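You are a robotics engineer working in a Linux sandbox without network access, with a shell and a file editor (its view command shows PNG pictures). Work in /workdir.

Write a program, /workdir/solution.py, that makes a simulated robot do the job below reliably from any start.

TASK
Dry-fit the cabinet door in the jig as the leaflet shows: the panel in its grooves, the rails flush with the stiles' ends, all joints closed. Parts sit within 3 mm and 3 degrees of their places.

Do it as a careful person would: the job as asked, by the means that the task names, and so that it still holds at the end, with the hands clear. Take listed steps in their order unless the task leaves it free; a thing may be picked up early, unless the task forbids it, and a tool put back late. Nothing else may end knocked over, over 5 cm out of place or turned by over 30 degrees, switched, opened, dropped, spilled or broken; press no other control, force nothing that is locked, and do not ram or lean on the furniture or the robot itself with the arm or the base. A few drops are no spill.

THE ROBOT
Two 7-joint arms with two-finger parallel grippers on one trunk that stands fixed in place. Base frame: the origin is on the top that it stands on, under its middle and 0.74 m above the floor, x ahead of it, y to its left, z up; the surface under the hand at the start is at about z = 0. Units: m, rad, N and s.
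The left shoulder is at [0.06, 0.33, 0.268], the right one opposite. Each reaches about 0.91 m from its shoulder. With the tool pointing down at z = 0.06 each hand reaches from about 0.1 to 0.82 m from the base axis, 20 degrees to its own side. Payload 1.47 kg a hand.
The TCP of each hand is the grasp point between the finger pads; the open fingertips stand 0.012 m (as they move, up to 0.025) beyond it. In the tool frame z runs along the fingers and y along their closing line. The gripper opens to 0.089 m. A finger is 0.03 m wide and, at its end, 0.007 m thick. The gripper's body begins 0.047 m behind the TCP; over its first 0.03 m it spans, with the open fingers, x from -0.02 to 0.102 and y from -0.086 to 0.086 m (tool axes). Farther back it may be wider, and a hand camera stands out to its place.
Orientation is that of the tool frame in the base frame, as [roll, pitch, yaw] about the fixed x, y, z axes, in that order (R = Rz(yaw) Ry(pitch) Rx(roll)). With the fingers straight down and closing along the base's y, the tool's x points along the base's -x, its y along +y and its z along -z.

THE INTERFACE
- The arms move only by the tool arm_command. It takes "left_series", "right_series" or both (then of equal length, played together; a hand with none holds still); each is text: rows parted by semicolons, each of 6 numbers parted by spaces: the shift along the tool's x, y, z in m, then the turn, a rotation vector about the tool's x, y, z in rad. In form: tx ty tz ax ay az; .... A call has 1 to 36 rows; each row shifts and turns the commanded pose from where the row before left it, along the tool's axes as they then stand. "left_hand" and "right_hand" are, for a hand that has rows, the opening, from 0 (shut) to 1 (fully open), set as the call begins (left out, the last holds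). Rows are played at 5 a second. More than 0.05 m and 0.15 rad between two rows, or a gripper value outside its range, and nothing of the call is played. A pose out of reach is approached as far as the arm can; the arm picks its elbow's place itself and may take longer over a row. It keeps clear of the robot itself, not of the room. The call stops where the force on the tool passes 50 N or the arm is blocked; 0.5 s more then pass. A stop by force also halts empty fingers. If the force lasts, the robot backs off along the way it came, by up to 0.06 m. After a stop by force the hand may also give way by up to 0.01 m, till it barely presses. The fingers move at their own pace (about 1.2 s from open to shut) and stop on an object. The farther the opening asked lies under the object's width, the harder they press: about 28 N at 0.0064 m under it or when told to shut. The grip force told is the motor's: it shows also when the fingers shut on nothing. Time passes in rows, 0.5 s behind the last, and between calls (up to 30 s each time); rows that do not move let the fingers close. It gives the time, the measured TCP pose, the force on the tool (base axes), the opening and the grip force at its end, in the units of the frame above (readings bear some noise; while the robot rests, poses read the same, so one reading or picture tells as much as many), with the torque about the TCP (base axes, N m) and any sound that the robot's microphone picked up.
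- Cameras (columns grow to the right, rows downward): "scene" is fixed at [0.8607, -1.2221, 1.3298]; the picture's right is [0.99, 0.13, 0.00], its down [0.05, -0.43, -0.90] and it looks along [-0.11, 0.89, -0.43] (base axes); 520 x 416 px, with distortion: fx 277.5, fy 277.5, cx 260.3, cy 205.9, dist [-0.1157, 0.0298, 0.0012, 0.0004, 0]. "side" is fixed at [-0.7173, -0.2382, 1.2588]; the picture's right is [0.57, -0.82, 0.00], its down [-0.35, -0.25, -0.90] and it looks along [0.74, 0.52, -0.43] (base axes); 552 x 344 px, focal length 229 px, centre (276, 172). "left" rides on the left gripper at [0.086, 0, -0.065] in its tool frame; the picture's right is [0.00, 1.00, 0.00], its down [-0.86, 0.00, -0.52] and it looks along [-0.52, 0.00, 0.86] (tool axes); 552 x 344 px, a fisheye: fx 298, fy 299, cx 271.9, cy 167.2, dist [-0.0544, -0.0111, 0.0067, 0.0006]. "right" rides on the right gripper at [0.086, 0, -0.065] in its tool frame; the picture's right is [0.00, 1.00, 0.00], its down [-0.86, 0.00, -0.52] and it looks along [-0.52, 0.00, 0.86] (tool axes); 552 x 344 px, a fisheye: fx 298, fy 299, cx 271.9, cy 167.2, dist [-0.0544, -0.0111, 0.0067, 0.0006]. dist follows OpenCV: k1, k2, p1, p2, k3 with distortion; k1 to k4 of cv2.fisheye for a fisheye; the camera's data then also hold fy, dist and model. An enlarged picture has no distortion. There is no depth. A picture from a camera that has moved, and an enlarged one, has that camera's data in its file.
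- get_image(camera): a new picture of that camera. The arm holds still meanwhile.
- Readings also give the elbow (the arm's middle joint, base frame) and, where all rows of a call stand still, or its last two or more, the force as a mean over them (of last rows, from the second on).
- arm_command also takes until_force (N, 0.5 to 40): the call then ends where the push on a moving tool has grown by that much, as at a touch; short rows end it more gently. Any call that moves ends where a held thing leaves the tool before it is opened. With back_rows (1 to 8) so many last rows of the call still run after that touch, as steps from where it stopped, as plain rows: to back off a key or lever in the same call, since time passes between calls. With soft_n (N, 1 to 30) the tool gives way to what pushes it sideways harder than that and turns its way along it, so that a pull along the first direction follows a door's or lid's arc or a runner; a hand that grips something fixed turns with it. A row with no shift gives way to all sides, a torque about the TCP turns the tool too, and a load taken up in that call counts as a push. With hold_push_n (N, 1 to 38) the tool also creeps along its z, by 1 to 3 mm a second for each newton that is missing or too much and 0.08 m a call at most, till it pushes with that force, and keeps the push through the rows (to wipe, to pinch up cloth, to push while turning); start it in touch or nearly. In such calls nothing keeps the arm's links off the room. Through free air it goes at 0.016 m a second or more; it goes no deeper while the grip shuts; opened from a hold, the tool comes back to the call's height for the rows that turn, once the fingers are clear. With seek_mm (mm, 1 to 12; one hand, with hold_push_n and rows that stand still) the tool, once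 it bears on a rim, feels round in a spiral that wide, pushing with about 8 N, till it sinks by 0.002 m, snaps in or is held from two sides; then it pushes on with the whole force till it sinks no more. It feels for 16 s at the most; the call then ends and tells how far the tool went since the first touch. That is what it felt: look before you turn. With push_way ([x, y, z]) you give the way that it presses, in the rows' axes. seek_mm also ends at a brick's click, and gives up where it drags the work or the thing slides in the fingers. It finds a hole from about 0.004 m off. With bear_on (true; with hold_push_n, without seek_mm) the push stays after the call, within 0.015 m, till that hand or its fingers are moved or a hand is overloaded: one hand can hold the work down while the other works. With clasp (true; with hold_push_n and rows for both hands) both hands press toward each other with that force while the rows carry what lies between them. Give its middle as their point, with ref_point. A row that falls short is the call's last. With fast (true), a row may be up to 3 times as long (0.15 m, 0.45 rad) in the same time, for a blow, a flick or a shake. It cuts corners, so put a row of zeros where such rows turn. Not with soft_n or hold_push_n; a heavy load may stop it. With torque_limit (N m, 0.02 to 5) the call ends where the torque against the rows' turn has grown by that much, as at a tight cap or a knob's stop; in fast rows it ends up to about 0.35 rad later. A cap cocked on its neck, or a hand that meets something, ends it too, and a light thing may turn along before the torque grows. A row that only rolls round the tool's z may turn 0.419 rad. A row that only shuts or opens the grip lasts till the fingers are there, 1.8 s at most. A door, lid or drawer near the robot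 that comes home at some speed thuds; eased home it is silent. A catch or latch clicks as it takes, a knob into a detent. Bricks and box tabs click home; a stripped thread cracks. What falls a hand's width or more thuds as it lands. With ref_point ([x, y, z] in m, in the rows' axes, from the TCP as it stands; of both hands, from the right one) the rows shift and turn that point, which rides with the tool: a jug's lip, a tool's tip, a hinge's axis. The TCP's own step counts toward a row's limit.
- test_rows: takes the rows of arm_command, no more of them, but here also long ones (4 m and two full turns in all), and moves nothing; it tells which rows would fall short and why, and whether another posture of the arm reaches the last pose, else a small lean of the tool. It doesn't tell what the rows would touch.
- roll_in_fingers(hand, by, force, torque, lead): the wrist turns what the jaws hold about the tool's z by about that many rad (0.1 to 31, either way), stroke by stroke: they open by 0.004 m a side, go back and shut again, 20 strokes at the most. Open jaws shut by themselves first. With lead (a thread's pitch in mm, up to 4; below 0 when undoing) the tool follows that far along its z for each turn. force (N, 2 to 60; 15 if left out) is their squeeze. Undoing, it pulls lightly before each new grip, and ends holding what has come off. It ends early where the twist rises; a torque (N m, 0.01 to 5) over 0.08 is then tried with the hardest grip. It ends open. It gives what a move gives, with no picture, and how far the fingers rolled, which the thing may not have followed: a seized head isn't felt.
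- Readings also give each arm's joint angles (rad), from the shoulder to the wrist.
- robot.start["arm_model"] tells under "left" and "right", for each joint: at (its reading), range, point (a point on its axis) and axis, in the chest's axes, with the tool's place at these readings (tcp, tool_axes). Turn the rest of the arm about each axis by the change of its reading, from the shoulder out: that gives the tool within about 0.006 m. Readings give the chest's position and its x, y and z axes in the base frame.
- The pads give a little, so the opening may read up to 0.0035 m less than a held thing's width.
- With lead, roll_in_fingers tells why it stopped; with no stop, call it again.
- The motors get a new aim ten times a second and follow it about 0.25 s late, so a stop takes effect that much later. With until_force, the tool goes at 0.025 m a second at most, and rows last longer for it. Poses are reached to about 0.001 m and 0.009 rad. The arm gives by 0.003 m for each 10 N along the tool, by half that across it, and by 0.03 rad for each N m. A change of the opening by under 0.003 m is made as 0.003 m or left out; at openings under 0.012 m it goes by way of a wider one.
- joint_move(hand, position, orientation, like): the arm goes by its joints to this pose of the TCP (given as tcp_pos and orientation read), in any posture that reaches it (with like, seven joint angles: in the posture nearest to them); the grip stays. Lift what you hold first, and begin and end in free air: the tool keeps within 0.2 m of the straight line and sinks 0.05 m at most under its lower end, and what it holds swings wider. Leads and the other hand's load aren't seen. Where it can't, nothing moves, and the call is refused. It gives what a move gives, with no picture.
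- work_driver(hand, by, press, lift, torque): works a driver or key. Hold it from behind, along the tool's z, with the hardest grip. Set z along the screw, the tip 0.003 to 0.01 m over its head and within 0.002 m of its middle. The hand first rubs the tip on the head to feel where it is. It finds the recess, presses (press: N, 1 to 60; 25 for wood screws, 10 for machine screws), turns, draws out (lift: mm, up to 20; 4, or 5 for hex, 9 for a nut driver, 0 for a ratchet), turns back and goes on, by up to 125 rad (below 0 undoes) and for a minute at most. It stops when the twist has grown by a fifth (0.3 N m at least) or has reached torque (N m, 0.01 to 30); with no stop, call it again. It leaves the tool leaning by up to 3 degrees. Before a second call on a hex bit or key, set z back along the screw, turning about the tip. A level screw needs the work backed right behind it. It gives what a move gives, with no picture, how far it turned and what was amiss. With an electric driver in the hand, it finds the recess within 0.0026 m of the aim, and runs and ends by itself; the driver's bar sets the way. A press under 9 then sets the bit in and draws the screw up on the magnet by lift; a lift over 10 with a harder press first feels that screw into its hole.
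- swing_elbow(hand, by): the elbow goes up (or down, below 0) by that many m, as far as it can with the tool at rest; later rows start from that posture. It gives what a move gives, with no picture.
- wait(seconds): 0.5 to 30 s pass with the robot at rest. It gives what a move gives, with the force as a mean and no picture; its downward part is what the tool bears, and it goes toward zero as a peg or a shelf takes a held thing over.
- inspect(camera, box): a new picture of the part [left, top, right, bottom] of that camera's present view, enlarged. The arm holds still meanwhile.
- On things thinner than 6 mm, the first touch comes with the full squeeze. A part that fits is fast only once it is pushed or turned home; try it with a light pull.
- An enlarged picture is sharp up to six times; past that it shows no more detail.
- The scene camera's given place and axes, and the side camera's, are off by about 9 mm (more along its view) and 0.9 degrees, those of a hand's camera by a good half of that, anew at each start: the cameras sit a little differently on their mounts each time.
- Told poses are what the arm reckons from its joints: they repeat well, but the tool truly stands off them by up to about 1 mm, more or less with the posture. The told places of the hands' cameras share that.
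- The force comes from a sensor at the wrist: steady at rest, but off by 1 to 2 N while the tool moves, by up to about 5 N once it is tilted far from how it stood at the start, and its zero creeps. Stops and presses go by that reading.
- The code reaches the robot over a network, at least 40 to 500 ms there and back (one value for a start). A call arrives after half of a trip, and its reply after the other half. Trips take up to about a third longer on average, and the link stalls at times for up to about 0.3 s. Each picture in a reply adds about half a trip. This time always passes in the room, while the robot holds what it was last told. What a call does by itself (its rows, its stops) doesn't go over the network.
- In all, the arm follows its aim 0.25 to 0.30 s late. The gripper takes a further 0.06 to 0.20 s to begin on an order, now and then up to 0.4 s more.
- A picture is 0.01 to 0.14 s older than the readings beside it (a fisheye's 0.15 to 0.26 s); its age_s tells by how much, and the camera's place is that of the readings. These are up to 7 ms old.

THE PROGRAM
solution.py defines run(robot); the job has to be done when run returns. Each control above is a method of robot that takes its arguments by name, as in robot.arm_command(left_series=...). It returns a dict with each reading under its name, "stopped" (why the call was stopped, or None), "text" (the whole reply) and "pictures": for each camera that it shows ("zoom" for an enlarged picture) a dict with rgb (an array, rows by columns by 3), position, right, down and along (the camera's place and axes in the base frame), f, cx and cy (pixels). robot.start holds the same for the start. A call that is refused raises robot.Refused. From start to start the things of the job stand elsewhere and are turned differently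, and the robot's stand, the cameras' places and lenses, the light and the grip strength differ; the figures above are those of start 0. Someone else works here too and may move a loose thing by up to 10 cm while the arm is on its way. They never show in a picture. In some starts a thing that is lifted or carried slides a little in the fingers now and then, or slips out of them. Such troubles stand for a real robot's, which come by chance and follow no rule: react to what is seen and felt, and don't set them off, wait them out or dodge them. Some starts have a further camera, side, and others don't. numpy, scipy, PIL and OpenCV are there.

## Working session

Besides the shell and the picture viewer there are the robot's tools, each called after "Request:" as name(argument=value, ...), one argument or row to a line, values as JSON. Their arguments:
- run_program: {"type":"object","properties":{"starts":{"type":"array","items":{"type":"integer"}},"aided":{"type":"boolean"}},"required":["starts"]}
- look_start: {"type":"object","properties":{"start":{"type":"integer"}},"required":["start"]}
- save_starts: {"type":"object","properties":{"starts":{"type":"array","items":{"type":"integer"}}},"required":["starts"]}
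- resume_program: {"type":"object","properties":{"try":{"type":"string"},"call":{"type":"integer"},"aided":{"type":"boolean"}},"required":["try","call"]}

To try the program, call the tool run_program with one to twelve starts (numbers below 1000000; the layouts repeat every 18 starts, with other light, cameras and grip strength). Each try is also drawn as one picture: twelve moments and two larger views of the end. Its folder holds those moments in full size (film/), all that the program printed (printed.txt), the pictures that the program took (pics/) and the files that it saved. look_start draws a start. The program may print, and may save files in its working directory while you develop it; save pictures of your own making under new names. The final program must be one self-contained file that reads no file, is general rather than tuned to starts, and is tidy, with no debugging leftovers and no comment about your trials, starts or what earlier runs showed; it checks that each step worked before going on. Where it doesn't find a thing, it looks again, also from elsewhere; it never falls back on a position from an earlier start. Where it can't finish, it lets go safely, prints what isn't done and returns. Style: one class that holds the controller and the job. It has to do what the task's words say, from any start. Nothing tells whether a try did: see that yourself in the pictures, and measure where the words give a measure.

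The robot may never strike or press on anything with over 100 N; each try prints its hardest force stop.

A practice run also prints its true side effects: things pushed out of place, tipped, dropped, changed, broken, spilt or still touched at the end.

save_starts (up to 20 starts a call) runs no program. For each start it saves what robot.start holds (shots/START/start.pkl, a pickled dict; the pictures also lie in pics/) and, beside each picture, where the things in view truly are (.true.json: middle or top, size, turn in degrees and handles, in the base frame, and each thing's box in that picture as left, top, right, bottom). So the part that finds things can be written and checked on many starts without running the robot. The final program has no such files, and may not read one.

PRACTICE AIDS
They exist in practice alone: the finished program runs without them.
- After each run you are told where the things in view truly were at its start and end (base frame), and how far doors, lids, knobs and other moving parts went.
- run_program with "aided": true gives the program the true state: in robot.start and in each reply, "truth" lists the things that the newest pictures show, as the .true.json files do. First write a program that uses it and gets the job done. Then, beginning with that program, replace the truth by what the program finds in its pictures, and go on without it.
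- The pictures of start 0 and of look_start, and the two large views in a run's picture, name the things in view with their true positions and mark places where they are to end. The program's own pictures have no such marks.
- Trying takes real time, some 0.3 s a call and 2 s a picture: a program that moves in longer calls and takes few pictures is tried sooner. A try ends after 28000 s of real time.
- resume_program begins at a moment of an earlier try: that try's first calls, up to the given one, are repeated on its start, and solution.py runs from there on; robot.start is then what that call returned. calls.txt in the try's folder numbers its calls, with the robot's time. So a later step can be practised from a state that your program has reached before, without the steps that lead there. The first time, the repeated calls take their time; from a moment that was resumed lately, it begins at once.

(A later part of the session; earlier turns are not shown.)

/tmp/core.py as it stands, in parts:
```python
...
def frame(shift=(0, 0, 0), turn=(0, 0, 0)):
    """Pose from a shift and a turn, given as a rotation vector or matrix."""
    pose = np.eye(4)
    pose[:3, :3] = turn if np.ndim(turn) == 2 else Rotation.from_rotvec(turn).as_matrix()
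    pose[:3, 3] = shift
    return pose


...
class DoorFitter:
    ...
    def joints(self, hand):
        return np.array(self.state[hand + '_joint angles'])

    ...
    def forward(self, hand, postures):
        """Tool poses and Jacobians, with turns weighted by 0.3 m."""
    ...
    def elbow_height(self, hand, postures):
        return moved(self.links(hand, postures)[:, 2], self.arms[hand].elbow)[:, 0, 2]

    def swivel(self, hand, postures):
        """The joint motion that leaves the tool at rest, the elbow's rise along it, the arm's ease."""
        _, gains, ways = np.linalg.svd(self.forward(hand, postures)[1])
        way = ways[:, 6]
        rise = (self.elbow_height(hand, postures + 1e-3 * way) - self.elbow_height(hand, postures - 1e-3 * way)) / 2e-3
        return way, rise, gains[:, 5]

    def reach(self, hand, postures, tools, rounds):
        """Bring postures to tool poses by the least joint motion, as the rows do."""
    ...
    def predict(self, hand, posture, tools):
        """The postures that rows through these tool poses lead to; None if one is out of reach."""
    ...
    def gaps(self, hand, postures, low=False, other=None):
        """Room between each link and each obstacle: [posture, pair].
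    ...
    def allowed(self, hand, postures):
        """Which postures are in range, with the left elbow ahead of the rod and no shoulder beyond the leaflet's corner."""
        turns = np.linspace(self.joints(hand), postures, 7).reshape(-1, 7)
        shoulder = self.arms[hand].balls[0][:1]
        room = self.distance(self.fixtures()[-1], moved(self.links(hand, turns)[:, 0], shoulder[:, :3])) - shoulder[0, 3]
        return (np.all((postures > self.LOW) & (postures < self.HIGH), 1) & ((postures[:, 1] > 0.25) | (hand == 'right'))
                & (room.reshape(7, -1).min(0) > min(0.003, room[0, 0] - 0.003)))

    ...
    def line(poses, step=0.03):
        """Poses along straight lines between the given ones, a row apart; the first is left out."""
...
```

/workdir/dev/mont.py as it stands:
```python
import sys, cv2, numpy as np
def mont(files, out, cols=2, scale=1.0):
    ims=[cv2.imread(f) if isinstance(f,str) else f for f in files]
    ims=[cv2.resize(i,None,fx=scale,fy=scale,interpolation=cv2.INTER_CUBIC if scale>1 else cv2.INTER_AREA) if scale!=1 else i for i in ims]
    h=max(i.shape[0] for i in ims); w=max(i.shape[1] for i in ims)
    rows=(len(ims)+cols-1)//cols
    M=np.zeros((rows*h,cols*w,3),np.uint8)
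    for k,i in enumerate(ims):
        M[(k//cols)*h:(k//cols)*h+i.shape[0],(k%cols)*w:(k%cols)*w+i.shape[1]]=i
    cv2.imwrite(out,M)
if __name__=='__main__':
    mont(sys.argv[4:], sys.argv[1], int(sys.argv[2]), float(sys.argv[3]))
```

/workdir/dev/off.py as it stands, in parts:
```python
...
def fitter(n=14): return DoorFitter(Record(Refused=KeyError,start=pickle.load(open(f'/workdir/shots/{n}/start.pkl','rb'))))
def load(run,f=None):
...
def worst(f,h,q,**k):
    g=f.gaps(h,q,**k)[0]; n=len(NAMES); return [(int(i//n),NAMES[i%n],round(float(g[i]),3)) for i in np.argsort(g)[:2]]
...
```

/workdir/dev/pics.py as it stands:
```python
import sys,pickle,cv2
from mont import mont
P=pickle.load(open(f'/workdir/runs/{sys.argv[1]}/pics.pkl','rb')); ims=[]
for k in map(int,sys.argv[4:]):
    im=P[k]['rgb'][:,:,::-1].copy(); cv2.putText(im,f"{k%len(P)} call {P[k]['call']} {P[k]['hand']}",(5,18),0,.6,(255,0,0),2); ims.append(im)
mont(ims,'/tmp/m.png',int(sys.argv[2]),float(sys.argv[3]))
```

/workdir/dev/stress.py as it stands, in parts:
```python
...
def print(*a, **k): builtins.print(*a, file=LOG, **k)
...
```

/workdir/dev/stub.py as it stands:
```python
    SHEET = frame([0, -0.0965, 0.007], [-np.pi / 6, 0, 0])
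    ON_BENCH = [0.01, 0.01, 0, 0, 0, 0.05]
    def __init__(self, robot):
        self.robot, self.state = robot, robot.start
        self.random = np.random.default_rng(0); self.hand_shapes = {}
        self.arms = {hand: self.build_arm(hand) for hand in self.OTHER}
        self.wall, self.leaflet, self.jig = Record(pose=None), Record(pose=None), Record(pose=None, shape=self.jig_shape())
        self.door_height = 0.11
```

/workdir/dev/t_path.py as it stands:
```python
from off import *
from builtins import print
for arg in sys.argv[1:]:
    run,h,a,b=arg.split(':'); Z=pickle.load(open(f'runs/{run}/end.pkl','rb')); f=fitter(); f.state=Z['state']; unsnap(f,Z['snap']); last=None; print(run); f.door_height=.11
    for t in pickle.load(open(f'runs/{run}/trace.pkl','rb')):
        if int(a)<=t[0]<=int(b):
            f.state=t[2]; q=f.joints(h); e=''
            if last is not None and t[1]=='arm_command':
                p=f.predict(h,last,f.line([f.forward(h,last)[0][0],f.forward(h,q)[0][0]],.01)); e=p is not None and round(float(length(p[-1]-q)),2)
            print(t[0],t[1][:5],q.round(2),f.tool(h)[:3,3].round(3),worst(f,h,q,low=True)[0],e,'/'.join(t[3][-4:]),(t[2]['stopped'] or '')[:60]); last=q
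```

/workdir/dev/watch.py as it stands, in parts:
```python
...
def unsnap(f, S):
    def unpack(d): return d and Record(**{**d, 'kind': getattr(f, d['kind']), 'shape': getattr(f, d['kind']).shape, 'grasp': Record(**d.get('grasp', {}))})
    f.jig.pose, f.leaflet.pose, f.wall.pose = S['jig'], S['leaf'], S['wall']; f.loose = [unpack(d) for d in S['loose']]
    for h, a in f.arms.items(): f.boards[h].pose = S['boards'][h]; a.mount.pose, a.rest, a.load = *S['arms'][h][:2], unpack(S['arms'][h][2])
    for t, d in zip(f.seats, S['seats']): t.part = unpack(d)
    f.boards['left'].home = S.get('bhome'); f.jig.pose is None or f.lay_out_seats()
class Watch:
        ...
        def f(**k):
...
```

```bash
cd /workdir && dev/py dev/pics.py 041_start216 4 0.9 31 38 42 43 56 57 71 72 >/dev/null 2>&1; grep -n "" runs/041_start216/log.txt | sed -n 110,230p | cut -c1-150
```

```text
110:   dragged None [1.7, -0.4, 3.4] [0.03, 0.01, -0.06] [4.1 -0.6 6.6|-6 -2 0]
111:<125><126><127><128>   find panel [0.82, 0.82, 0.7]
112:   find rail [0.78, 0.78, 0.78]
113:<129><130><131>   examine rail 0.82 [-0.3 0.2 -0.2|1 -2 2]
114:1007 second rail None None
115:   drag left rail [0.349 0.343 0.01 ] to [0.31 0.36] -0.0 2 [ 0.  -0.4 -0.9] 0.032 10
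116:<132>   sight left 0.78 [-0.4 -0.3 -0.5|0 0 -0]
117:   touch left [0.8 -0.2 -0.2|-1 -2 -0] [0.6 0.1 0.5]
118:   dragged None [2.3, -2.3, 8.8] [-0.04, 0.04, -0.05] [0.5 2.0 -0.3|-4 -4 3]
119:<133><134><135><136>   find panel [0.78, 0.63, 0.6]
120:   find rail [0.77, 0.77, 0.77]
121:<137><138><139>   examine rail 0.8 [-0.6 -0.3 0.1|4 0 11]
122:1162 second rail r w57 o[83] t[ 0 -4 -3] lean15 c11 l w19 o[45] t[ 0  0 17] lean0 c2
123:<140>   sight right 0.68 [0.6 -0.1 0.9|-0 0 0]
124:<141>   sight right 0.67 [0.2 -0.3 0.0|-0 0 0]
125:   gripped 0.0573 [0.1, 0.4, 0.0] [-0.4 -0.5 -0.3|-2 -0 6]
126:   weight rail 0.7 False
127:<142>   sight left 0.91 [0.1 0.8 0.3|-2 3 -1]
128:<143>   sight left 0.92 [0.3 0.3 0.1|2 0 -0]
129:   gripped 0.0187 [0.5, 0.6, -0.3] [0.2 0.6 0.1|2 1 2]
130:<144><145>   gauge 0.8 [0.87, 0.73] slip [-0.7 0.6 0.8|-1 -9 1] off [-0.0 -0.5 82.8|-5 -12 -4]
131:<146><147>   gauge 0.82 [0.85, 0.71] slip [0.1 -0.2 -1.0|1 -2 0] off [-0.9 0.3 -1.7|2 -3 -3]
132:<148><149>   gauge 0.82 [0.86, 0.71] slip [0.0 0.1 -0.3|-0 -2 0] off [0.1 0.6 34.0|2 -3 5]
133:<150><151>   gauge 0.81 [0.88, 0.7] slip [0.3 0.1 -0.2|0 9 1] off [-0.5 -0.7 0.3|-1 12 -4]
134:   lower 0 0 [0.3 -0.1 0.1|-1 0 2] [-1.0, 1.0, 6.3] [-0.05, 0.26, 0.02] False
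135:<152><153>   check second rail 0.81 [0.3 0.0 0.1|-0 -3 -0]
136:<154><155><156>   examine panel 0.8 [0.3 -0.5 0.3|7 7 2]
137:1288 panel l w6 o[32, 32] t[ 22   0 -28] lean15 c8 None
138:<157>   sight left 0.83 [0.1 -0.8 0.1|0 0 -0]
139:<158>   sight left 0.81 [-0.1 -0.6 -0.0|0 0 -0]
140:   gripped 0.006 [0.3, -0.4, 0.6] [-0.0 0.3 0.3|-7 -1 2]
141:   weight panel 0.8 False
142:!! let go panel 0.42 [0.4665 0.2586 0.2578]
143:1329 Setback: the panel slipped out of the left hand.
144:<159><160>   check bottom stile 0.76 [-0.0 -0.0 -0.0|0 0 -0]
145:   check first rail 0.75 [1.2 0.0 0.2|-0 4 -0]
146:   check second rail 0.74 [0.4 -0.1 0.0|0 2 -0]
147:<161><162><163><164>   find panel [0.77, 0.77, 0.76]
148:<165><166><167>   examine panel 0.77 [1.1 0.5 -0.4|-3 -2 -2]
149:1435 panel None None
150:   drag left panel [0.42  0.398 0.025] to [0.61 0.26] -0.0 2 [ 0.2 -0.4 -0.9] 0.08 6
151:<168>   sight left 0.86 [-0.6 0.1 0.6|0 0 -0]
152:   touch left [1.8 0.6 -0.8|1 -4 -4] [-0.5  0.1  0.5]
153:   dragged None [-1.5, -0.1, 6.7] [-0.05, 0.37, -0.06] [-9.2 -0.9 17.5|-7 3 -4]
154:<169><170><171><172>   find panel [0.71, 0.71, 0.71]
155:<173><174><175>   examine panel 0.68 [-0.2 -1.8 0.6|-4 2 30]
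156:1572 panel None None
157:   drag left board [ 0.47   0.387 -0.   ] to [0.47  0.567] 0.0 2 [-0.1  0.  -1. ] 0.075 4
158:   touch left [-0.5 -0.7 -11.6|-3 -0 4] [-0.3  0.8  1.8]
159:   dragged None [0.9, -1.1, 8.1] [-0.01, 0.1, 0.03] [0.7 -1.1 -10.7|2 1 1]
160:<176><177><178><179>   find panel [0.81, 0.81, 0.8]
161:<180><181><182>   examine panel 0.76 [-0.3 1.7 -0.6|-23 3 2]
162:1671 panel None None
163:   drag left panel [0.592 0.303 0.003] to [0.602 0.051] -0.01 17 [-0.  -0.1 -1. ] 0.069 1
164:<183>   sight left 0.8 [-0.1 0.3 -0.2|-0 -0 0]
165:   touch left [-0.4 0.1 -0.4|-1 5 -5] [0.2 0.4 0.2]
166:   dragged None [4.0, -0.4, 7.2] [0.06, -0.21, -0.06] [1.6 -1.9 6.7|10 -4 2]
167:<184><185><186>   find panel [0.61, 0.6, 0.58]
168:<187><188><189>   examine panel 0.71 [0.5 2.1 -0.5|-15 -2 12]
169:1713 panel None None
170:   drag left panel [0.627 0.205 0.003] to [0.611 0.09 ] 0.09 12 [ 0.  -0.1 -1. ] 0.08 1
171:<190>   sight left 0.85 [-0.1 -0.0 -0.1|0 -0 0]
172:   touch left [-0.3 -0.5 0.2|0 -4 3] [-0.4  0.3  0.6]
173:   dragged None [3.1, -1.5, 8.3] [0.12, -0.02, -0.03] [4.5 -2.6 0.6|6 13 -6]
174:<191><192><193><194>   find panel [0.7, 0.69, 0.69]
175:<195><196><197>   examine panel 0.75 [-1.5 -6.0 -0.7|-17 -11 -24]
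176:1756 panel None None
177:   stand up left [0.6027 0.0922 0.003 ] 0.031 [ 0.9763 -0.2163  0.    ] [ 0.9755 -0.2161  0.04  ] 4
178:<198>   sight left 0.8 [0.1 -0.3 0.4|0 -0 -0]
179:   touch left [0.7 -0.2 -0.2|2 0 2] [0.2 0.2 0.2]
180:   shoves [ 1.      0.0414 -0.0007 -0.001 ]
181:   home [-1.0 0.1 -0.4|2 0 2]
182:<199>   arc 0.3 [-0.1  0.4  0.3] [ 0.   0.1 94. ] 
183:<200>   arc 2.9 [ 0.2 -0.3  2.9] [-0.   0.2 93.8] 
184:<201>   arc 3.9 [-0.6 -0.3  3.9] [ 0.2  2.5 93.8] 
185:<202>   arc 3.6 [-0.9 -0.2  3.6] [ 0.   9.8 93.6] 
186:<203>   arc 4.9 [-0.7  0.6  4.9] [ 0.2 21.3 91.7] 
187:<204>   arc 5.0 [-0.3  1.   5. ] [ 0.4 32.5 88.9] 
188:<205>   arc 0.9 [ 0.1 -0.1  1. ] [ 0.2 40.8 82.1] 
189:<206>   arc 0.0 [0. 0. 0.] [ 0.5 50.5 76.1] 
190:<207>   arc 0.3 [ 0.  -0.1  0.5] [ 0.3 58.5 68.4] 
191:<208>   end [ 0.5  0.1 -0.1] [7.8 -0.0 -0.2|-0 2 -0] 
192:<209><210><211>!! 1873 swing_elbow the left upper arm leant on something, up to 15 N [0.433, 1.197, 1.464, 1.356, -0.641, 1.028, 2.072]
193:!! 1874 arm_command the left upper arm leant on something, up to 8 N [0.433, 1.197, 1.464, 1.356, -0.641, 1.028, 2.072]
194:!! 1875 arm_command the left upper arm leant on something, up to 8 N [0.433, 1.197, 1.464, 1.356, -0.641, 1.028, 2.072]
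195:!! 1876 arm_command the left upper arm leant on something, up to 8 N [0.433, 1.197, 1.464, 1.356, -0.641, 1.028, 2.072]
196:!! 1877 swing_elbow the left upper arm leant on something, up to 8 N [0.433, 1.197, 1.464, 1.356, -0.641, 1.028, 2.072]
197:!! 1878 arm_command the left upper arm leant on something, up to 8 N [0.433, 1.197, 1.464, 1.356, -0.641, 1.028, 2.072]
198:!! 1879 swing_elbow the left upper arm leant on something, up to 8 N [0.436, 1.175, 1.438, 1.358, -0.604, 1.014, 2.054]
199:!! 1911 swing_elbow the left upper arm leant on something, up to 6 N [0.433, 1.204, 1.473, 1.356, -0.653, 1.03, 2.077]
200:<212>   find panel [0.82, 0.81, 0.68]
201:<213><214><215>   examine panel 0.81 [-0.6 -0.1 -0.8|-14 6 2]
202:1967 panel l w6 o[22, 32] t[-36   0 -29] lean1 c7 None
203:<216>   sight left 0.75 [0.1 0.1 -0.0|0 -0 -0]
204:<217>   sight left 0.85 [0.1 0.6 0.3|0 0 -0]
205:   gripped 0.006 [1.3, -1.1, 0.6] [0.4 -0.3 1.3|1 3 1]
206:   weight panel 0.9 False
207:<218><219>   gauge 0.76 [0.89, 0.73] slip [0.1 -0.2 -1.6|-0 -7 0] off [1.1 -0.7 -31.9|2 -9 5]
208:<220><221>   gauge 0.72 [0.9, 0.73] slip [0.8 0.0 -0.5|0 -7 -0] off [0.7 0.6 -0.9|-2 -5 -2]
209:   lower 0 0 [0.6 -0.4 -0.4|3 -5 4] [-0.1, -0.4, 0.8] [0.13, 0.09, -0.02] True
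210:<222><223>   check panel 0.73 [0.2 -0.1 -0.3|0 -6 -0]
211:<224><225><226>   examine stile 0.71 [0.3 -0.1 0.0|-22 -2 2]
212:2052 top stile l w57 o[83] t[43  1  0] lean10 c7 r w19 o[45] t[  0   0 -10] lean0 c2
213:<227>   sight left 0.74 [-0.7 0.0 0.5|0 0 -0]
214:<228>   sight left 0.77 [-0.0 -0.1 -0.5|-0 0 -0]
215:   gripped 0.0573 [0.4, -0.3, 0.9] [-0.3 -0.4 0.2|-1 0 -3]
216:   weight stile 2.0 False
217:!! let go stile 0.11 [ 0.3583 -0.2185  0.1939]
218:2073 Setback: the stile slipped out of the left hand.
219:<229><230>   check bottom stile 0.62 [0.6 0.0 0.0|-0 -0 0]
220:   check first rail 0.68 [1.0 -0.0 -0.5|-0 3 0]
221:   check second rail 0.79 [-0.0 -0.1 0.6|0 -2 0]
222:   check panel 0.67 [-0.2 -0.0 -0.4|0 6 -0]
223:<231><232><233><234>   find stile [0.51, 0.28, 0.26]
224:<235><236><237><238>   find stile [0.4, 0.29]
225:<239><240><241><242>   find stile [0.71, 0.71, 0.71]
226:<243><244><245>   examine stile 0.63 [0.1 0.3 0.0|-59 1 2]
227:2166 top stile r w57 o[73] t[40  3  0] lean0 c10 l w19 o[45] t[-4  0 -9] lean15 c3
228:<246>   sight right 0.79 [0.0 -0.3 0.4|0 -0 -0]
229:<247>   sight right 0.78 [0.5 -0.4 -0.1|0 0 0]
230:   gripped 0.0568 [0.8, 0.7, -0.2] [0.4 -0.1 -0.1|-2 -1 -3]
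```

View /tmp/m.png

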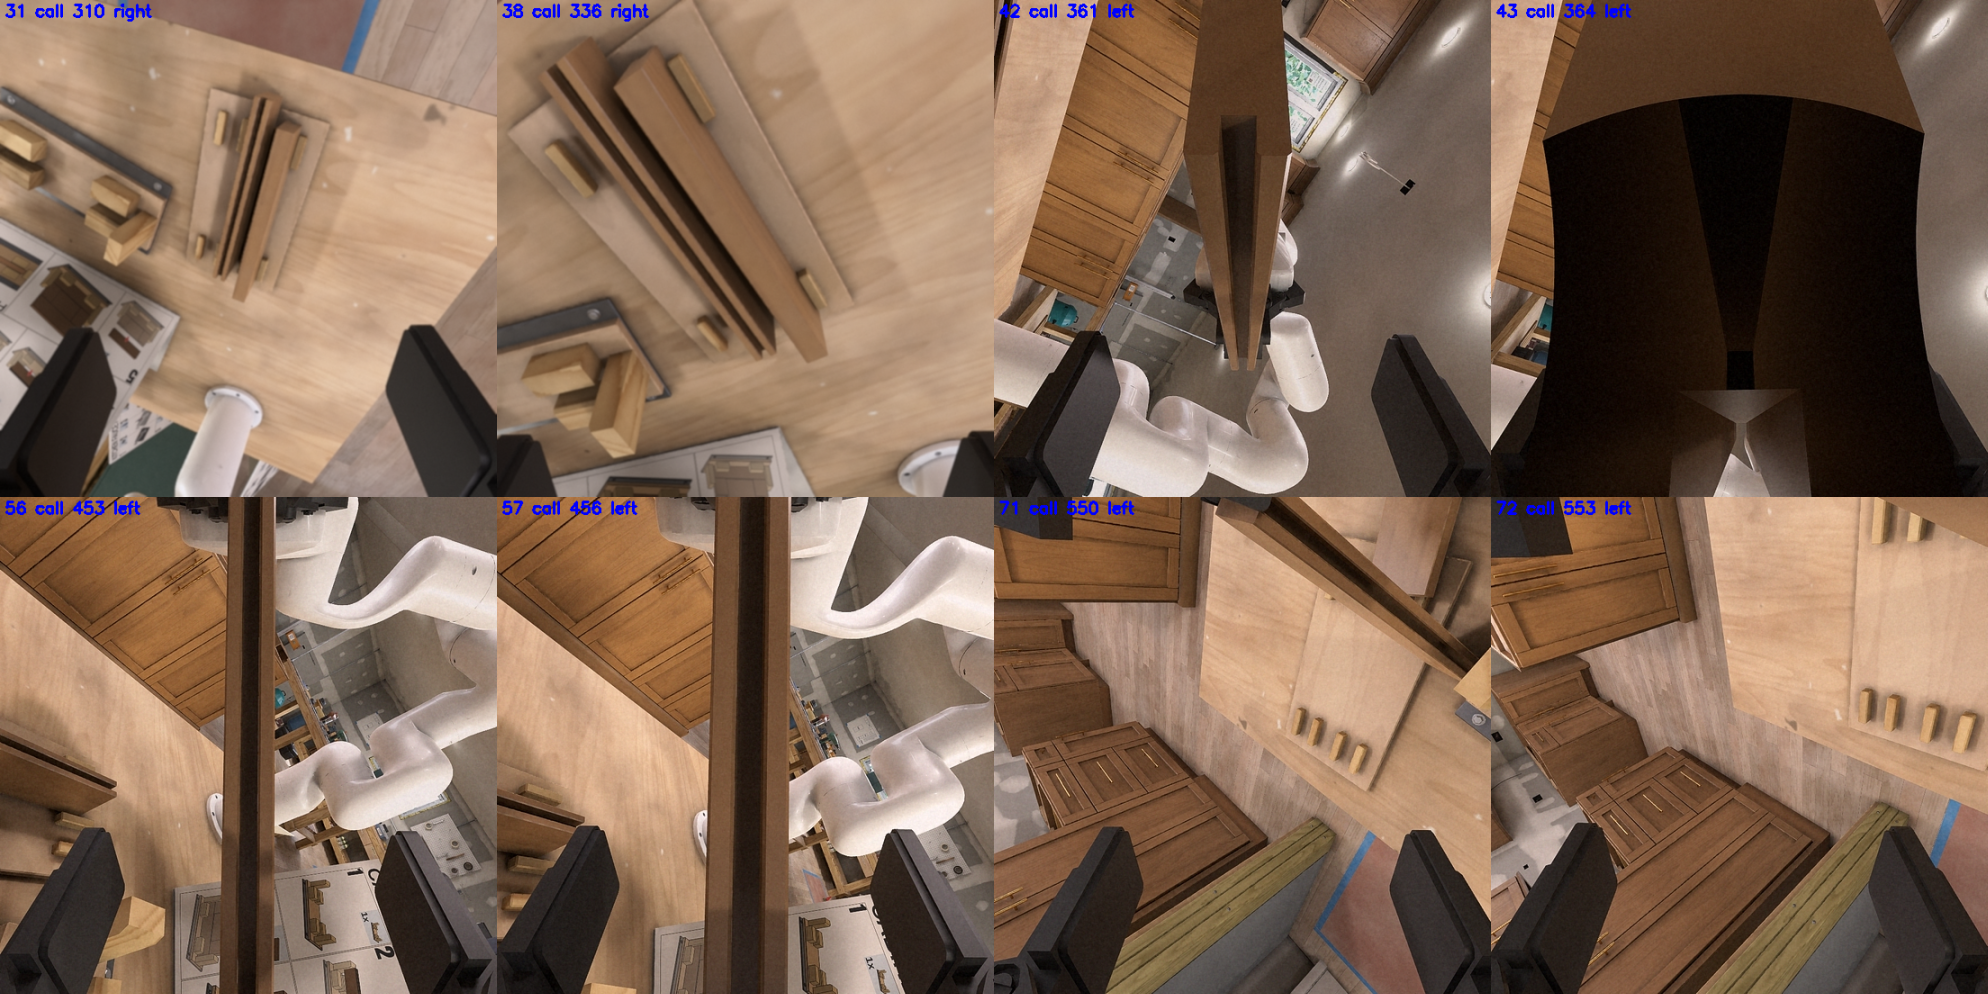

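```bash
cd /workdir && cat > dev/t_rise.py <<'E'
from off import *
from builtins import print
for run,h,call,lift in (('041_start203','left',1309,.14),('041_start207','left',1686,.14)):
    Z=pickle.load(open(f'runs/{run}/end.pkl','rb')); f=fitter(); f.state=Z['state']; unsnap(f,Z['snap']); f.door_height=.11
    f.state=[t for t in pickle.load(open(f'runs/{run}/trace.pkl','rb')) if t[0]==call][0][2]
    now=f.joints(h); T=f.forward(h,now)[0][0]; way=f.swivel(h,now[None])[0][0]
    print(run,now)
    for a in np.arange(-1.2,1.21,.2):
        q=f.reach(h,(now+a*way)[None],T,6)[0][0]
        P=f.predict(h,q,f.line([T,frame([0,0,lift])@T]))
        print(round(a,1),q.round(2),round(f.elbow_height(h,q)[0],3),f.allowed(h,q[None]),P is not None and f.gaps(h,P,low=True).min(1).round(3), P is not None and worst(f,h,P[-1],low=True)[0])
    for x,y in ((.05,0),(.1,0),(0,.06),(0,-.06),(.05,.05)):
        P=f.predict(h,now,f.line([T,frame([0,0,.03])@T,frame([x,y,lift])@T])); print(x,y,P is not None and f.gaps(h,P,low=True).min(1).round(3))
E
dev/py dev/t_rise.py 2>&1 | cut -c1-200
```

```text
041_start203 [ 1.625  0.922 -1.26   2.178  0.717  1.264 -0.859]
-1.2 [ 1.24  0.48 -0.82  2.22  0.24  1.04 -0.48] 0.511 [ True] [0.051 0.047 0.037 0.029 0.022 0.018] (1, 'rod', 0.018)
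-1.0 [ 1.3   0.51 -0.88  2.22  0.28  1.06 -0.52] 0.507 [ True] [0.051 0.043 0.033 0.024 0.019 0.015] (1, 'rod', 0.015)
-0.8 [ 1.37  0.56 -0.96  2.22  0.35  1.07 -0.57] 0.5 [ True] [0.048 0.035 0.025 0.018 0.012 0.008] (1, 'rod', 0.008)
-0.6 [ 1.45  0.63 -1.04  2.21  0.43  1.1  -0.64] 0.489 [ True] [ 0.039  0.027  0.015  0.006 -0.001 -0.006] (1, 'rod', -0.006)
-0.4 [ 1.52  0.71 -1.12  2.2   0.52  1.14 -0.71] 0.475 [ True] [ 0.03   0.015  0.003 -0.007 -0.015 -0.021] (1, 'rod', -0.021)
-0.2 [ 1.58  0.81 -1.19  2.19  0.62  1.2  -0.78] 0.456 [ True] [ 0.026  0.01  -0.004 -0.016 -0.026 -0.034] (1, 'rod', -0.034)
-0.0 [ 1.62  0.92 -1.26  2.18  0.72  1.26 -0.86] 0.432 [ True] [ 0.033  0.019  0.006 -0.006 -0.015 -0.023] (1, 'rod', -0.023)
0.2 [ 1.66  1.04 -1.32  2.17  0.81  1.34 -0.93] 0.405 [ True] [ 0.051  0.04   0.025  0.011  0.    -0.009] (1, 'rod', -0.009)
0.4 [ 1.69  1.16 -1.38  2.15  0.9   1.43 -0.99] 0.376 [ True] [0.051 0.058 0.047 0.037 0.03  0.02 ] (1, 'rod', 0.02)
0.6 [ 1.71  1.28 -1.44  2.14  0.98  1.52 -1.05] 0.345 [ True] [0.003 0.03  0.055 0.048 0.039 0.031] (2, 'rod', 0.031)
0.8 [ 1.72  1.4  -1.49  2.13  1.06  1.62 -1.1 ] 0.313 [ True] [-0.04  -0.028 -0.014  0.001  0.018  0.038] (1, 'leaflet', 0.038)
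1.0 [ 1.72  1.52 -1.54  2.12  1.13  1.71 -1.14] 0.282 [ True] [-0.057 -0.054 -0.058 -0.06  -0.056 -0.045] (1, 'leaflet', -0.045)
1.2 [ 1.72  1.63 -1.59  2.11  1.19  1.81 -1.17] 0.251 [ True] [-0.07  -0.07  -0.076 -0.086 -0.105 -0.115] (1, 'leaflet', -0.115)
0.05 0 [0.033 0.025 0.018 0.016 0.016 0.018 0.021 0.026]
0.1 0 [0.033 0.025 0.018 0.026 0.036 0.049 0.06  0.06 ]
0 0.06 [ 0.033  0.025  0.018  0.008 -0.001 -0.009 -0.015 -0.02 ]
0 -0.06 [ 0.033  0.025  0.018  0.007 -0.001 -0.008 -0.014 -0.018]
0.05 0.05 [0.033 0.025 0.018 0.017 0.017 0.019 0.023 0.028]
041_start207 [ 0.871  0.325 -0.909  2.485  0.658  0.431 -0.62 ]
-1.2 [ 1.24  0.72 -1.29  2.42  1.17  0.76 -0.95] 0.478 [ True] [0.06  0.06  0.051 0.035 0.022 0.013] (1, 'rod', 0.013)
-1.0 [ 1.21  0.66 -1.26  2.43  1.12  0.71 -0.92] 0.489 [ True] [0.06  0.06  0.047 0.03  0.016 0.006] (1, 'rod', 0.006)
-0.8 [ 1.18  0.59 -1.21  2.44  1.05  0.65 -0.88] 0.501 [ True] [ 0.06   0.06   0.042  0.025  0.01  -0.001] (1, 'rod', -0.001)
-0.6 [ 1.12  0.52 -1.16  2.45  0.97  0.58 -0.83] 0.512 [ True] [ 0.06   0.059  0.038  0.019  0.005 -0.007] (1, 'rod', -0.007)
-0.4 [ 1.05  0.44 -1.09  2.46  0.87  0.52 -0.77] 0.522 [ True] [ 0.06   0.055  0.033  0.015 -0.001 -0.013] (1, 'rod', -0.013)
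-0.2 [ 0.97  0.38 -1.    2.47  0.76  0.47 -0.69] 0.53 [ True] [ 0.06   0.052  0.029  0.008 -0.005 -0.017] (1, 'rod', -0.017)
-0.0 [ 0.87  0.32 -0.91  2.49  0.66  0.43 -0.62] 0.535 [ True] [ 0.06   0.05   0.025 -0.002 -0.021 -0.039] (1, 'rod', -0.039)
0.2 [ 0.76  0.28 -0.81  2.5   0.56  0.4  -0.55] 0.539 [ True] [ 0.06   0.048  0.023 -0.002 -0.021 -0.038] (1, 'rod', -0.038)
0.4 [ 0.65  0.25 -0.7   2.5   0.47  0.38 -0.48] 0.542 [ True] [ 0.06   0.047  0.022 -0.    -0.019 -0.035] (1, 'rod', -0.035)
0.6 [ 0.53  0.23 -0.6   2.51  0.39  0.37 -0.43] 0.543 [False] [ 0.06   0.046  0.022  0.    -0.018 -0.033] (1, 'rod', -0.033)
0.8 [ 0.42  0.21 -0.49  2.51  0.32  0.36 -0.37] 0.545 [False] [ 0.06   0.046  0.022  0.001 -0.018 -0.032] (1, 'rod', -0.032)
1.0 [ 0.32  0.2  -0.4   2.52  0.26  0.35 -0.33] 0.545 [False] [ 0.06   0.045  0.022  0.001 -0.017 -0.032] (1, 'rod', -0.032)
1.2 [ 0.22  0.19 -0.31  2.52  0.21  0.34 -0.29] 0.546 [False] [ 0.06   0.045  0.022  0.001 -0.017 -0.031] (1, 'rod', -0.031)
0.05 0 [0.06  0.06  0.048 0.038 0.03  0.023 0.018 0.016]
0.1 0 [0.06  0.06  0.048 0.047 0.049 0.054 0.06  0.06 ]
0 0.06 [ 0.06   0.06   0.048  0.031  0.007 -0.01  -0.025 -0.039]
0 -0.06 [ 0.06   0.06   0.048  0.026  0.005 -0.008 -0.02  -0.028]
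0.05 0.05 [0.06  0.06  0.048 0.04  0.034 0.03  0.028 0.03 ]
```

```bash
cd /workdir && dev/py dev/t_path.py 041_start216:left:1812:1885 2>&1 | cut -c1-150 | awk 'NR<22 || NR>58'; grep -n "no room\|missed\|wrong way" -B6 runs/041_start203/log.txt runs/041_start218/log.txt | cut -c1-190
```

```text
041_start216
1812 arm_c [ 0.13  0.24  0.36  1.36 -0.06  1.44 -0.17] [0.571 0.093 0.378] (2, 'rod', 0.06)  travel/dropping/follow/play 
1813 wait [ 0.13  0.24  0.36  1.36 -0.06  1.44 -0.17] [0.571 0.093 0.377] (2, 'rod', 0.06)  find_missing_parts/survey/views_of/picture 
1815 arm_c [ 0.94  0.57  0.22  1.09 -0.77  1.84  1.44] [ 0.46 -0.08  0.33] (2, 'rod', 0.06) 0.19 travel/dropping/follow/play 
1816 arm_c [ 0.98  0.58  0.22  1.1  -0.8   1.84  1.5 ] [ 0.453 -0.088  0.331] (2, 'rod', 0.06) 0.0 travel/dropping/follow/play 
1817 wait [ 0.98  0.58  0.22  1.1  -0.8   1.84  1.5 ] [ 0.453 -0.088  0.331] (2, 'rod', 0.06)  find_missing_parts/survey/views_of/picture 
1819 arm_c [ 0.71  0.82  0.84  1.34 -0.14  0.81  1.72] [ 0.203 -0.377  0.216] (2, 'rod', 0.06) 0.29 travel/dropping/follow/play 
1820 arm_c [0.58 0.83 0.99 1.39 0.01 0.91 1.74] [ 0.169 -0.352  0.242] (2, 'rod', 0.06) 0.04 travel/dropping/follow/play 
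1821 swing [0.58 0.83 0.99 1.38 0.01 0.91 1.73] [ 0.169 -0.352  0.242] (2, 'rod', 0.06)  travel/dropping/follow/swing 
1822 arm_c [0.58 0.83 0.99 1.38 0.01 0.91 1.73] [ 0.169 -0.352  0.242] (2, 'rod', 0.06) 0.0 travel/dropping/follow/play 
1823 swing [ 0.56  0.85  1.02  1.38 -0.02  0.91  1.75] [ 0.168 -0.353  0.242] (2, 'rod', 0.06)  travel/dropping/follow/swing 
1824 arm_c [ 0.56  0.85  1.02  1.38 -0.02  0.91  1.75] [ 0.168 -0.353  0.242] (2, 'rod', 0.06) 0.0 travel/dropping/follow/play 
1825 swing [ 0.54  0.89  1.09  1.38 -0.1   0.92  1.8 ] [ 0.168 -0.353  0.242] (2, 'rod', 0.06)  travel/dropping/follow/swing 
1826 arm_c [ 0.54  0.89  1.08  1.38 -0.1   0.92  1.8 ] [ 0.168 -0.353  0.242] (2, 'rod', 0.06) 0.0 travel/dropping/follow/play 
1827 swing [ 0.52  0.92  1.13  1.38 -0.16  0.92  1.83] [ 0.168 -0.353  0.242] (2, 'rod', 0.06)  travel/dropping/follow/swing 
1828 arm_c [ 0.52  0.92  1.13  1.38 -0.16  0.92  1.83] [ 0.168 -0.353  0.242] (2, 'rod', 0.06) 0.0 travel/dropping/follow/play 
1829 swing [ 0.5   0.95  1.17  1.38 -0.22  0.92  1.86] [ 0.168 -0.352  0.242] (2, 'rod', 0.06)  travel/dropping/follow/swing 
1830 arm_c [ 0.5   0.95  1.17  1.38 -0.22  0.92  1.86] [ 0.168 -0.352  0.242] (2, 'rod', 0.06) 0.0 travel/dropping/follow/play 
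1831 swing [ 0.49  0.97  1.2   1.38 -0.26  0.93  1.88] [ 0.168 -0.352  0.242] (1, 'leaflet', 0.057)  travel/dropping/follow/swing 
1832 arm_c [ 0.49  0.97  1.2   1.38 -0.26  0.93  1.88] [ 0.168 -0.352  0.242] (1, 'leaflet', 0.057) 0.0 travel/dropping/follow/play 
1833 swing [ 0.47  1.02  1.26  1.38 -0.35  0.94  1.93] [ 0.168 -0.352  0.242] (1, 'leaflet', 0.038)  travel/dropping/follow/swing 
1871 swing [ 0.44  1.16  1.42  1.36 -0.57  1.    2.04] [ 0.168 -0.352  0.242] (0, 'leaflet', -0.021)  travel/dropping/follow/swing 
1872 arm_c [ 0.44  1.16  1.42  1.36 -0.57  1.    2.04] [ 0.168 -0.352  0.242] (0, 'leaflet', -0.021) 0.0 travel/dropping/follow/play 
1873 swing [ 0.43  1.2   1.46  1.36 -0.64  1.03  2.07] [ 0.168 -0.352  0.242] (0, 'leaflet', -0.041)  travel/dropping/follow/swing 
1874 arm_c [ 0.43  1.2   1.46  1.36 -0.64  1.03  2.07] [ 0.168 -0.352  0.242] (0, 'leaflet', -0.041) 0.0 travel/dropping/follow/play 
1875 arm_c [ 0.43  1.2   1.46  1.36 -0.64  1.03  2.07] [ 0.168 -0.352  0.242] (0, 'leaflet', -0.041) 0.0 travel/dropping/follow/play 
1876 arm_c [ 0.43  1.2   1.46  1.36 -0.64  1.03  2.07] [ 0.168 -0.352  0.242] (0, 'leaflet', -0.041) 0.0 travel/dropping/follow/play 
1877 swing [ 0.43  1.2   1.46  1.36 -0.64  1.03  2.07] [ 0.168 -0.352  0.242] (0, 'leaflet', -0.041)  travel/dropping/follow/swing 
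1878 arm_c [ 0.43  1.2   1.46  1.36 -0.64  1.03  2.07] [ 0.168 -0.352  0.242] (0, 'leaflet', -0.041) 0.0 travel/dropping/follow/play 
1879 swing [ 0.44  1.18  1.44  1.36 -0.6   1.01  2.05] [ 0.168 -0.352  0.242] (0, 'leaflet', -0.031)  travel/dropping/follow/swing 
1880 arm_c [ 0.44  1.18  1.44  1.36 -0.6   1.01  2.05] [ 0.168 -0.352  0.242] (0, 'leaflet', -0.031) 0.0 travel/dropping/follow/play 
1881 swing [ 0.44  1.18  1.44  1.36 -0.6   1.01  2.05] [ 0.168 -0.352  0.242] (0, 'leaflet', -0.031)  travel/dropping/follow/swing 
1882 arm_c [ 0.44  1.18  1.44  1.36 -0.6   1.01  2.05] [ 0.168 -0.352  0.242] (0, 'leaflet', -0.031) 0.0 travel/dropping/follow/play 
1883 swing [ 0.44  1.18  1.44  1.36 -0.6   1.01  2.05] [ 0.168 -0.352  0.242] (0, 'leaflet', -0.031)  travel/dropping/follow/swing 
1884 arm_c [ 0.44  1.18  1.44  1.36 -0.6   1.01  2.05] [ 0.168 -0.352  0.242] (0, 'leaflet', -0.031) 0.0 travel/dropping/follow/play 
1885 swing [ 0.44  1.18  1.44  1.36 -0.6   1.01  2.05] [ 0.168 -0.352  0.242] (0, 'leaflet', -0.031)  travel/dropping/follow/swing 
runs/041_start203/log.txt-13-   find stile [0.8, 0.8, 0.8]
runs/041_start203/log.txt-14-<25><26><27>   examine stile 0.72 [-0.1 -0.8 0.6|3138 9 -0]
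runs/041_start203/log.txt-15-213 bottom stile r w57 o[83] t[40  5  0] lean1 c10 l w19 o[45] t[-4  0  9] lean15 c3
runs/041_start203/log.txt-16-<28>   sight right 0.85 [0.7 -0.5 0.1|0 -0 0]
runs/041_start203/log.txt-17-<29>   sight right 0.84 [0.7 -0.4 -0.0|0 0 0]
runs/041_start203/log.txt-18-   gripped 0.0199 [1.1, -0.1, 6.4] [1.3 -0.2 -4.1|3 4 1]
runs/041_start203/log.txt:19:227 Setback: the fingers missed the stile.
--
runs/041_start203/log.txt-71-   check first rail 0.75 [0.8 -0.0 -0.3|0 -1 -0]
runs/041_start203/log.txt-72-   check second rail 0.82 [-0.3 -0.0 -0.4|0 -1 0]
runs/041_start203/log.txt-73-<86><87><88><89>   find panel [0.78, 0.77, 0.77]
runs/041_start203/log.txt-74-<90><91><92>   examine panel 0.8 [0.2 -1.8 -1.7|-2 0 3]
runs/041_start203/log.txt-75-669 panel None None
runs/041_start203/log.txt-76-   drag left board [ 0.462  0.359 -0.   ] to [0.462 0.539] -0.0 2 [-0.   0.1 -1. ] 0.025 11
runs/041_start203/log.txt:77:670 Setback: the left arm has no room at the board.
--
runs/041_start203/log.txt-79-   check first rail 0.77 [0.8 -0.0 -0.3|0 -0 -0]
runs/041_start203/log.txt-80-   check second rail 0.83 [-0.2 -0.0 -0.4|-0 -1 0]
runs/041_start203/log.txt-81-<95><96><97><98>   find panel [0.83, 0.83, 0.81]
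runs/041_start203/log.txt-82-<99><100><101>   examine panel 0.8 [1.2 0.2 0.5|7 0 -21]
runs/041_start203/log.txt-83-837 panel None None
runs/041_start203/log.txt-84-   drag left board [ 0.461  0.36  -0.   ] to [0.461 0.54 ] -0.0 2 [-0.   0.1 -1. ] 0.025 11
runs/041_start203/log.txt:85:838 Setback: the left arm has no room at the board.
--
runs/041_start218/log.txt-29-   gripped 0.0189 [-0.4, 0.0, -1.3] [0.3 -0.7 0.7|4 4 -3]
runs/041_start218/log.txt-30-   weight rail 0.8 False
runs/041_start218/log.txt-31-<43><44>   gauge 0.68 [0.83, 0.74] slip [2.8 -0.3 2.4|0 -5 -0] off [2.1 -0.0 -26.3|0 -7 2]
runs/041_start218/log.txt-32-<45><46>   gauge 0.83 [0.82, 0.74] slip [0.2 -0.7 0.5|-2 3 -1] off [0.0 -1.0 0.1|4 2 1]
runs/041_start218/log.txt-33-<47><48>   gauge 0.84 [0.85, 0.74] slip [0.1 0.1 0.1|0 -0 -1] off [0.1 -0.5 -33.5|-2 0 -5]
runs/041_start218/log.txt-34-<49><50>   gauge 0.75 [0.87, 0.76] slip [-0.3 -0.0 5.9|-0 -43 -0] off [-0.1 0.6 4.5|-2 -43 4]
runs/041_start218/log.txt:35:<51><52>   gauge 0.81 [0.86, 0.76] slip [0.1 -0.1 0.0|-0 3 -1] 393 Setback: the rail's groove faces the wrong way.
```

```bash
cd /workdir && cat dev/t_g4.py | head -30; dev/py dev/t_path.py 041_start203:left:664:674 041_start216:left:1925:1945 2>&1 | cut -c1-150; sed -n 35,60p runs/041_start218/log.txt | cut -c1-150
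```

```text
from off import *
from multiprocessing import Pool
import core; core.mm=lambda T: np.round(1000*motion(T),1)
def one(run):
    out=[]; f,P=replay(run,0); last=-9
    for k in range(len(P)-1):
        if 'gauge' in P[k]['stack'] and 'gauge' in P[k+1]['stack'] and k>last+1:
            last=k
            unsnap(f,P[k]['snap']); f.state=P[k]['state']; hand=P[k]['hand']; part=f.arms[hand].load
            if part is None or part.kind is f.panel: continue
            V=[view(f,c) for c in P[k:k+2]]; it=iter(V); f.picture=lambda *a: next(it)
            so=sys.stdout; sys.stdout=open(os.devnull,'w')
            try: f.gauge(hand)
            except RuntimeError: pass
            sys.stdout=so
            o=f.things(); tw=Record(shape=part.shape,pose=part.pose@part.kind.confused[1])
            f.adjust([tw],V,[(tw,f.IN_GRIP)],(4,3,2,2),o)
            out.append((run,k,part.kind.name,round(float(f.support(part,V,o)),2),round(float(f.support(tw,V,o)),2),round(f.evidence(part,V,o)-f.evidence(tw,V,o))))
    return out
runs=[os.path.basename(r) for r in sorted(glob.glob('/workdir/runs/03[239]_start*'))]
with Pool(2) as pool: res=sum(pool.map(one,runs,1),[])
print(len(res))
for n in ('rail','stile'): print(sorted([r for r in res if r[2]==n],key=lambda r:r[5])[:14])
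041_start203
664 arm_c [ 1.    0.95 -1.93  2.22  0.92  2.09  2.  ] [0.365 0.393 0.218] (2, 'rod', 0.06)  travel/dropping/follow/play 
665 swing [ 1.    0.95 -1.93  2.22  0.92  2.09  2.  ] [0.365 0.393 0.218] (2, 'rod', 0.06)  travel/dropping/follow/swing 
666 arm_c [ 1.01  0.97 -1.96  2.25  0.9   2.12  2.07] [0.352 0.391 0.22 ] (1, 'leaflet', 0.056) 0.0 travel/dropping/follow/play 
667 swing [ 1.03  0.93 -1.96  2.25  0.89  2.08  2.09] [0.352 0.391 0.22 ] (2, 'rod', 0.06)  travel/dropping/follow/swing 
668 wait [ 1.03  0.93 -1.96  2.25  0.89  2.08  2.09] [0.352 0.391 0.22 ] (2, 'rod', 0.06)  fill/examine/views_of/picture 
670 arm_c [ 1.48  1.08 -1.92  2.22  0.88  1.48  1.18] [0.457 0.37  0.208] (2, 'rod', 0.06) 0.0 travel/dropping/follow/play 
671 arm_c [ 1.48  1.07 -1.92  2.22  0.88  1.48  1.18] [0.457 0.37  0.207] (2, 'rod', 0.06) 0.0 assemble/clear_hands/grip/play 
672 arm_c [ 1.26  1.02 -1.82  2.11  0.72  1.54  1.13] [0.44  0.43  0.203] (1, 'leaflet', 0.045) 0.01 travel/dropping/follow/play 
673 swing [ 1.26  1.02 -1.82  2.11  0.72  1.54  1.13] [0.44  0.43  0.204] (1, 'leaflet', 0.045)  travel/dropping/follow/swing 
674 arm_c [ 0.99  0.96 -1.69  1.95  0.55  1.59  0.99] [0.428 0.499 0.208] (2, 'rod', 0.06) 0.01 travel/dropping/follow/play 
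041_start216
1925 arm_c [ 0.43  1.21  1.47  1.35 -0.65  1.03  2.08] [ 0.168 -0.352  0.242] (0, 'leaflet', -0.045)  travel/dropping/follow/play 
1926 swing [ 0.43  1.21  1.47  1.35 -0.65  1.03  2.08] [ 0.168 -0.352  0.242] (0, 'leaflet', -0.045)  travel/dropping/follow/swing 
1927 arm_c [ 0.43  1.21  1.47  1.35 -0.65  1.03  2.08] [ 0.168 -0.352  0.242] (0, 'leaflet', -0.045) 0.0 travel/dropping/follow/play 
1928 swing [ 0.43  1.21  1.47  1.35 -0.65  1.03  2.08] [ 0.168 -0.352  0.242] (0, 'leaflet', -0.045)  travel/dropping/follow/swing 
1929 arm_c [ 0.43  1.21  1.47  1.35 -0.65  1.03  2.08] [ 0.168 -0.352  0.242] (0, 'leaflet', -0.045) 0.0 travel/dropping/follow/play 
1930 arm_c [ 0.39  1.18  1.46  1.39 -0.65  1.03  2.11] [ 0.184 -0.341  0.237] (0, 'leaflet', -0.049) 0.01 travel/dropping/follow/play 
1931 swing [ 0.39  1.18  1.46  1.39 -0.65  1.03  2.11] [ 0.184 -0.342  0.237] (0, 'leaflet', -0.049)  travel/dropping/follow/swing 
1932 arm_c [-0.4   0.47  1.66  1.58 -0.68  1.61  2.49] [ 0.412 -0.035  0.37 ] (2, 'rod', 0.06) 0.01 travel/dropping/follow/play 
1933 swing [-0.4   0.47  1.66  1.58 -0.68  1.61  2.49] [ 0.411 -0.035  0.37 ] (2, 'rod', 0.06)  travel/dropping/follow/swing 
1934 arm_c [-0.61  0.32  1.71  1.63 -0.74  1.7   2.64] [0.447 0.049 0.386] (2, 'rod', 0.06) 0.01 travel/dropping/follow/play 
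1935 swing [-0.61  0.32  1.71  1.63 -0.74  1.7   2.64] [0.447 0.05  0.386] (2, 'rod', 0.06)  travel/dropping/follow/swing 
1936 wait [-0.61  0.32  1.71  1.63 -0.74  1.7   2.64] [0.447 0.05  0.386] (2, 'rod', 0.06)  find_missing_parts/survey/views_of/picture 
1938 arm_c [-0.32  0.46  1.75  1.74 -0.81  1.51  2.21] [ 0.342 -0.091  0.344] (2, 'rod', 0.06) 0.01 travel/dropping/follow/play 
1939 swing [-0.32  0.46  1.75  1.74 -0.81  1.51  2.21] [ 0.343 -0.09   0.344] (2, 'rod', 0.06)  travel/dropping/follow/swing 
1940 arm_c [-0.13  0.56  1.73  1.79 -0.89  1.44  1.92] [ 0.28  -0.145  0.32 ] (2, 'rod', 0.06) 0.02 travel/dropping/follow/play 
1941 swing [-0.15  0.52  1.72  1.8  -0.86  1.41  1.9 ] [ 0.281 -0.145  0.321] (2, 'rod', 0.06)  travel/dropping/follow/swing 
1942 arm_c [ 0.    0.57  1.63  1.83 -0.94  1.33  1.65] [ 0.249 -0.177  0.287] (2, 'rod', 0.06) 0.03 travel/dropping/follow/play 
1943 swing [-0.01  0.52  1.61  1.84 -0.9   1.3   1.63] [ 0.249 -0.177  0.287] (2, 'rod', 0.06)  travel/dropping/follow/swing 
1944 arm_c [ 0.07  0.57  1.52  1.86 -0.98  1.28  1.46] [ 0.255 -0.183  0.254] (2, 'rod', 0.06) 0.02 travel/dropping/follow/play 
1945 swing [ 0.08  0.53  1.49  1.86 -0.95  1.25  1.44] [ 0.256 -0.183  0.254] (2, 'rod', 0.06)  travel/dropping/follow/swing 
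<51><52>   gauge 0.81 [0.86, 0.76] slip [0.1 -0.1 0.0|-0 3 -1] 393 Setback: the rail's groove faces the wrong way.
<53><54>   check bottom stile 0.76 [-0.3 -0.3 -0.8|1 3 1]
<55><56><57><58>   find panel [0.79, 0.76, 0.75]
   find rail [0.76, 0.68, 0.64]
   find rail [0.32, 0.3, 0.29]
<59><60><61><62>   find panel [0.82, 0.82, 0.81]
   find rail [0.75, 0.75, 0.75]
   find rail [0.43, 0.32, 0.32]
<63><64><65><66>   find panel [0.83, 0.81, 0.63]
   find rail [0.77, 0.77, 0.74]
   find rail [0.74, 0.72, 0.66]
<67><68><69>   examine rail 0.8 [0.0 -0.0 0.7|2 -3 -0]
618 first rail r w19 o[45, 45] t[ -1   0 -15] lean30 c10 None
<70>   sight right 0.71 [-0.4 0.2 0.1|-0 -0 0]
<71>   sight right 0.79 [0.6 -0.3 -0.1|-0 -0 -0]
   gripped 0.0189 [-0.6, -0.1, -1.5] [-0.3 0.4 0.8|-1 -1 -0]
   weight rail 0.8 False
<72><73>   gauge 0.81 [0.82, 0.76] slip [3.4 -0.8 1.1|-3 -0 -1] off [2.8 -0.8 -28.6|3 -2 -2]
<74><75>   gauge 0.83 [0.86, 0.77] slip [0.2 0.1 -0.1|-1 -2 -1] off [0.2 -0.2 0.6|-6 3 -2]
<76><77>   gauge 0.84 [0.86, 0.77] slip [-0.1 -0.2 0.2|-1 -0 -0] off [0.2 -0.3 -34.1|1 -2 -4]
<78><79>   gauge 0.83 [0.86, 0.78] slip [-0.0 0.3 0.1|-0 3 0] off [0.4 0.4 0.3|2 1 4]
   lower 0 0 [-0.4 1.0 0.2|-2 2 5] [0.5, 0.0, 0.7] [-0.01, 0.15, 0.04] True
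<80><81>   check first rail 0.74 [-0.5 0.1 -0.5|-0 -4 0]
<82><83><84>   examine rail 0.84 [0.2 0.2 -0.4|21 -1 11]
696 second rail l w57 o[83] t[ 0  1 -2] lean15 c5 r w19 o[45] t[ 0  0 17] lean0 c2
<85>   sight left 0.84 [-0.2 0.5 0.3|-0 0 -0]
```

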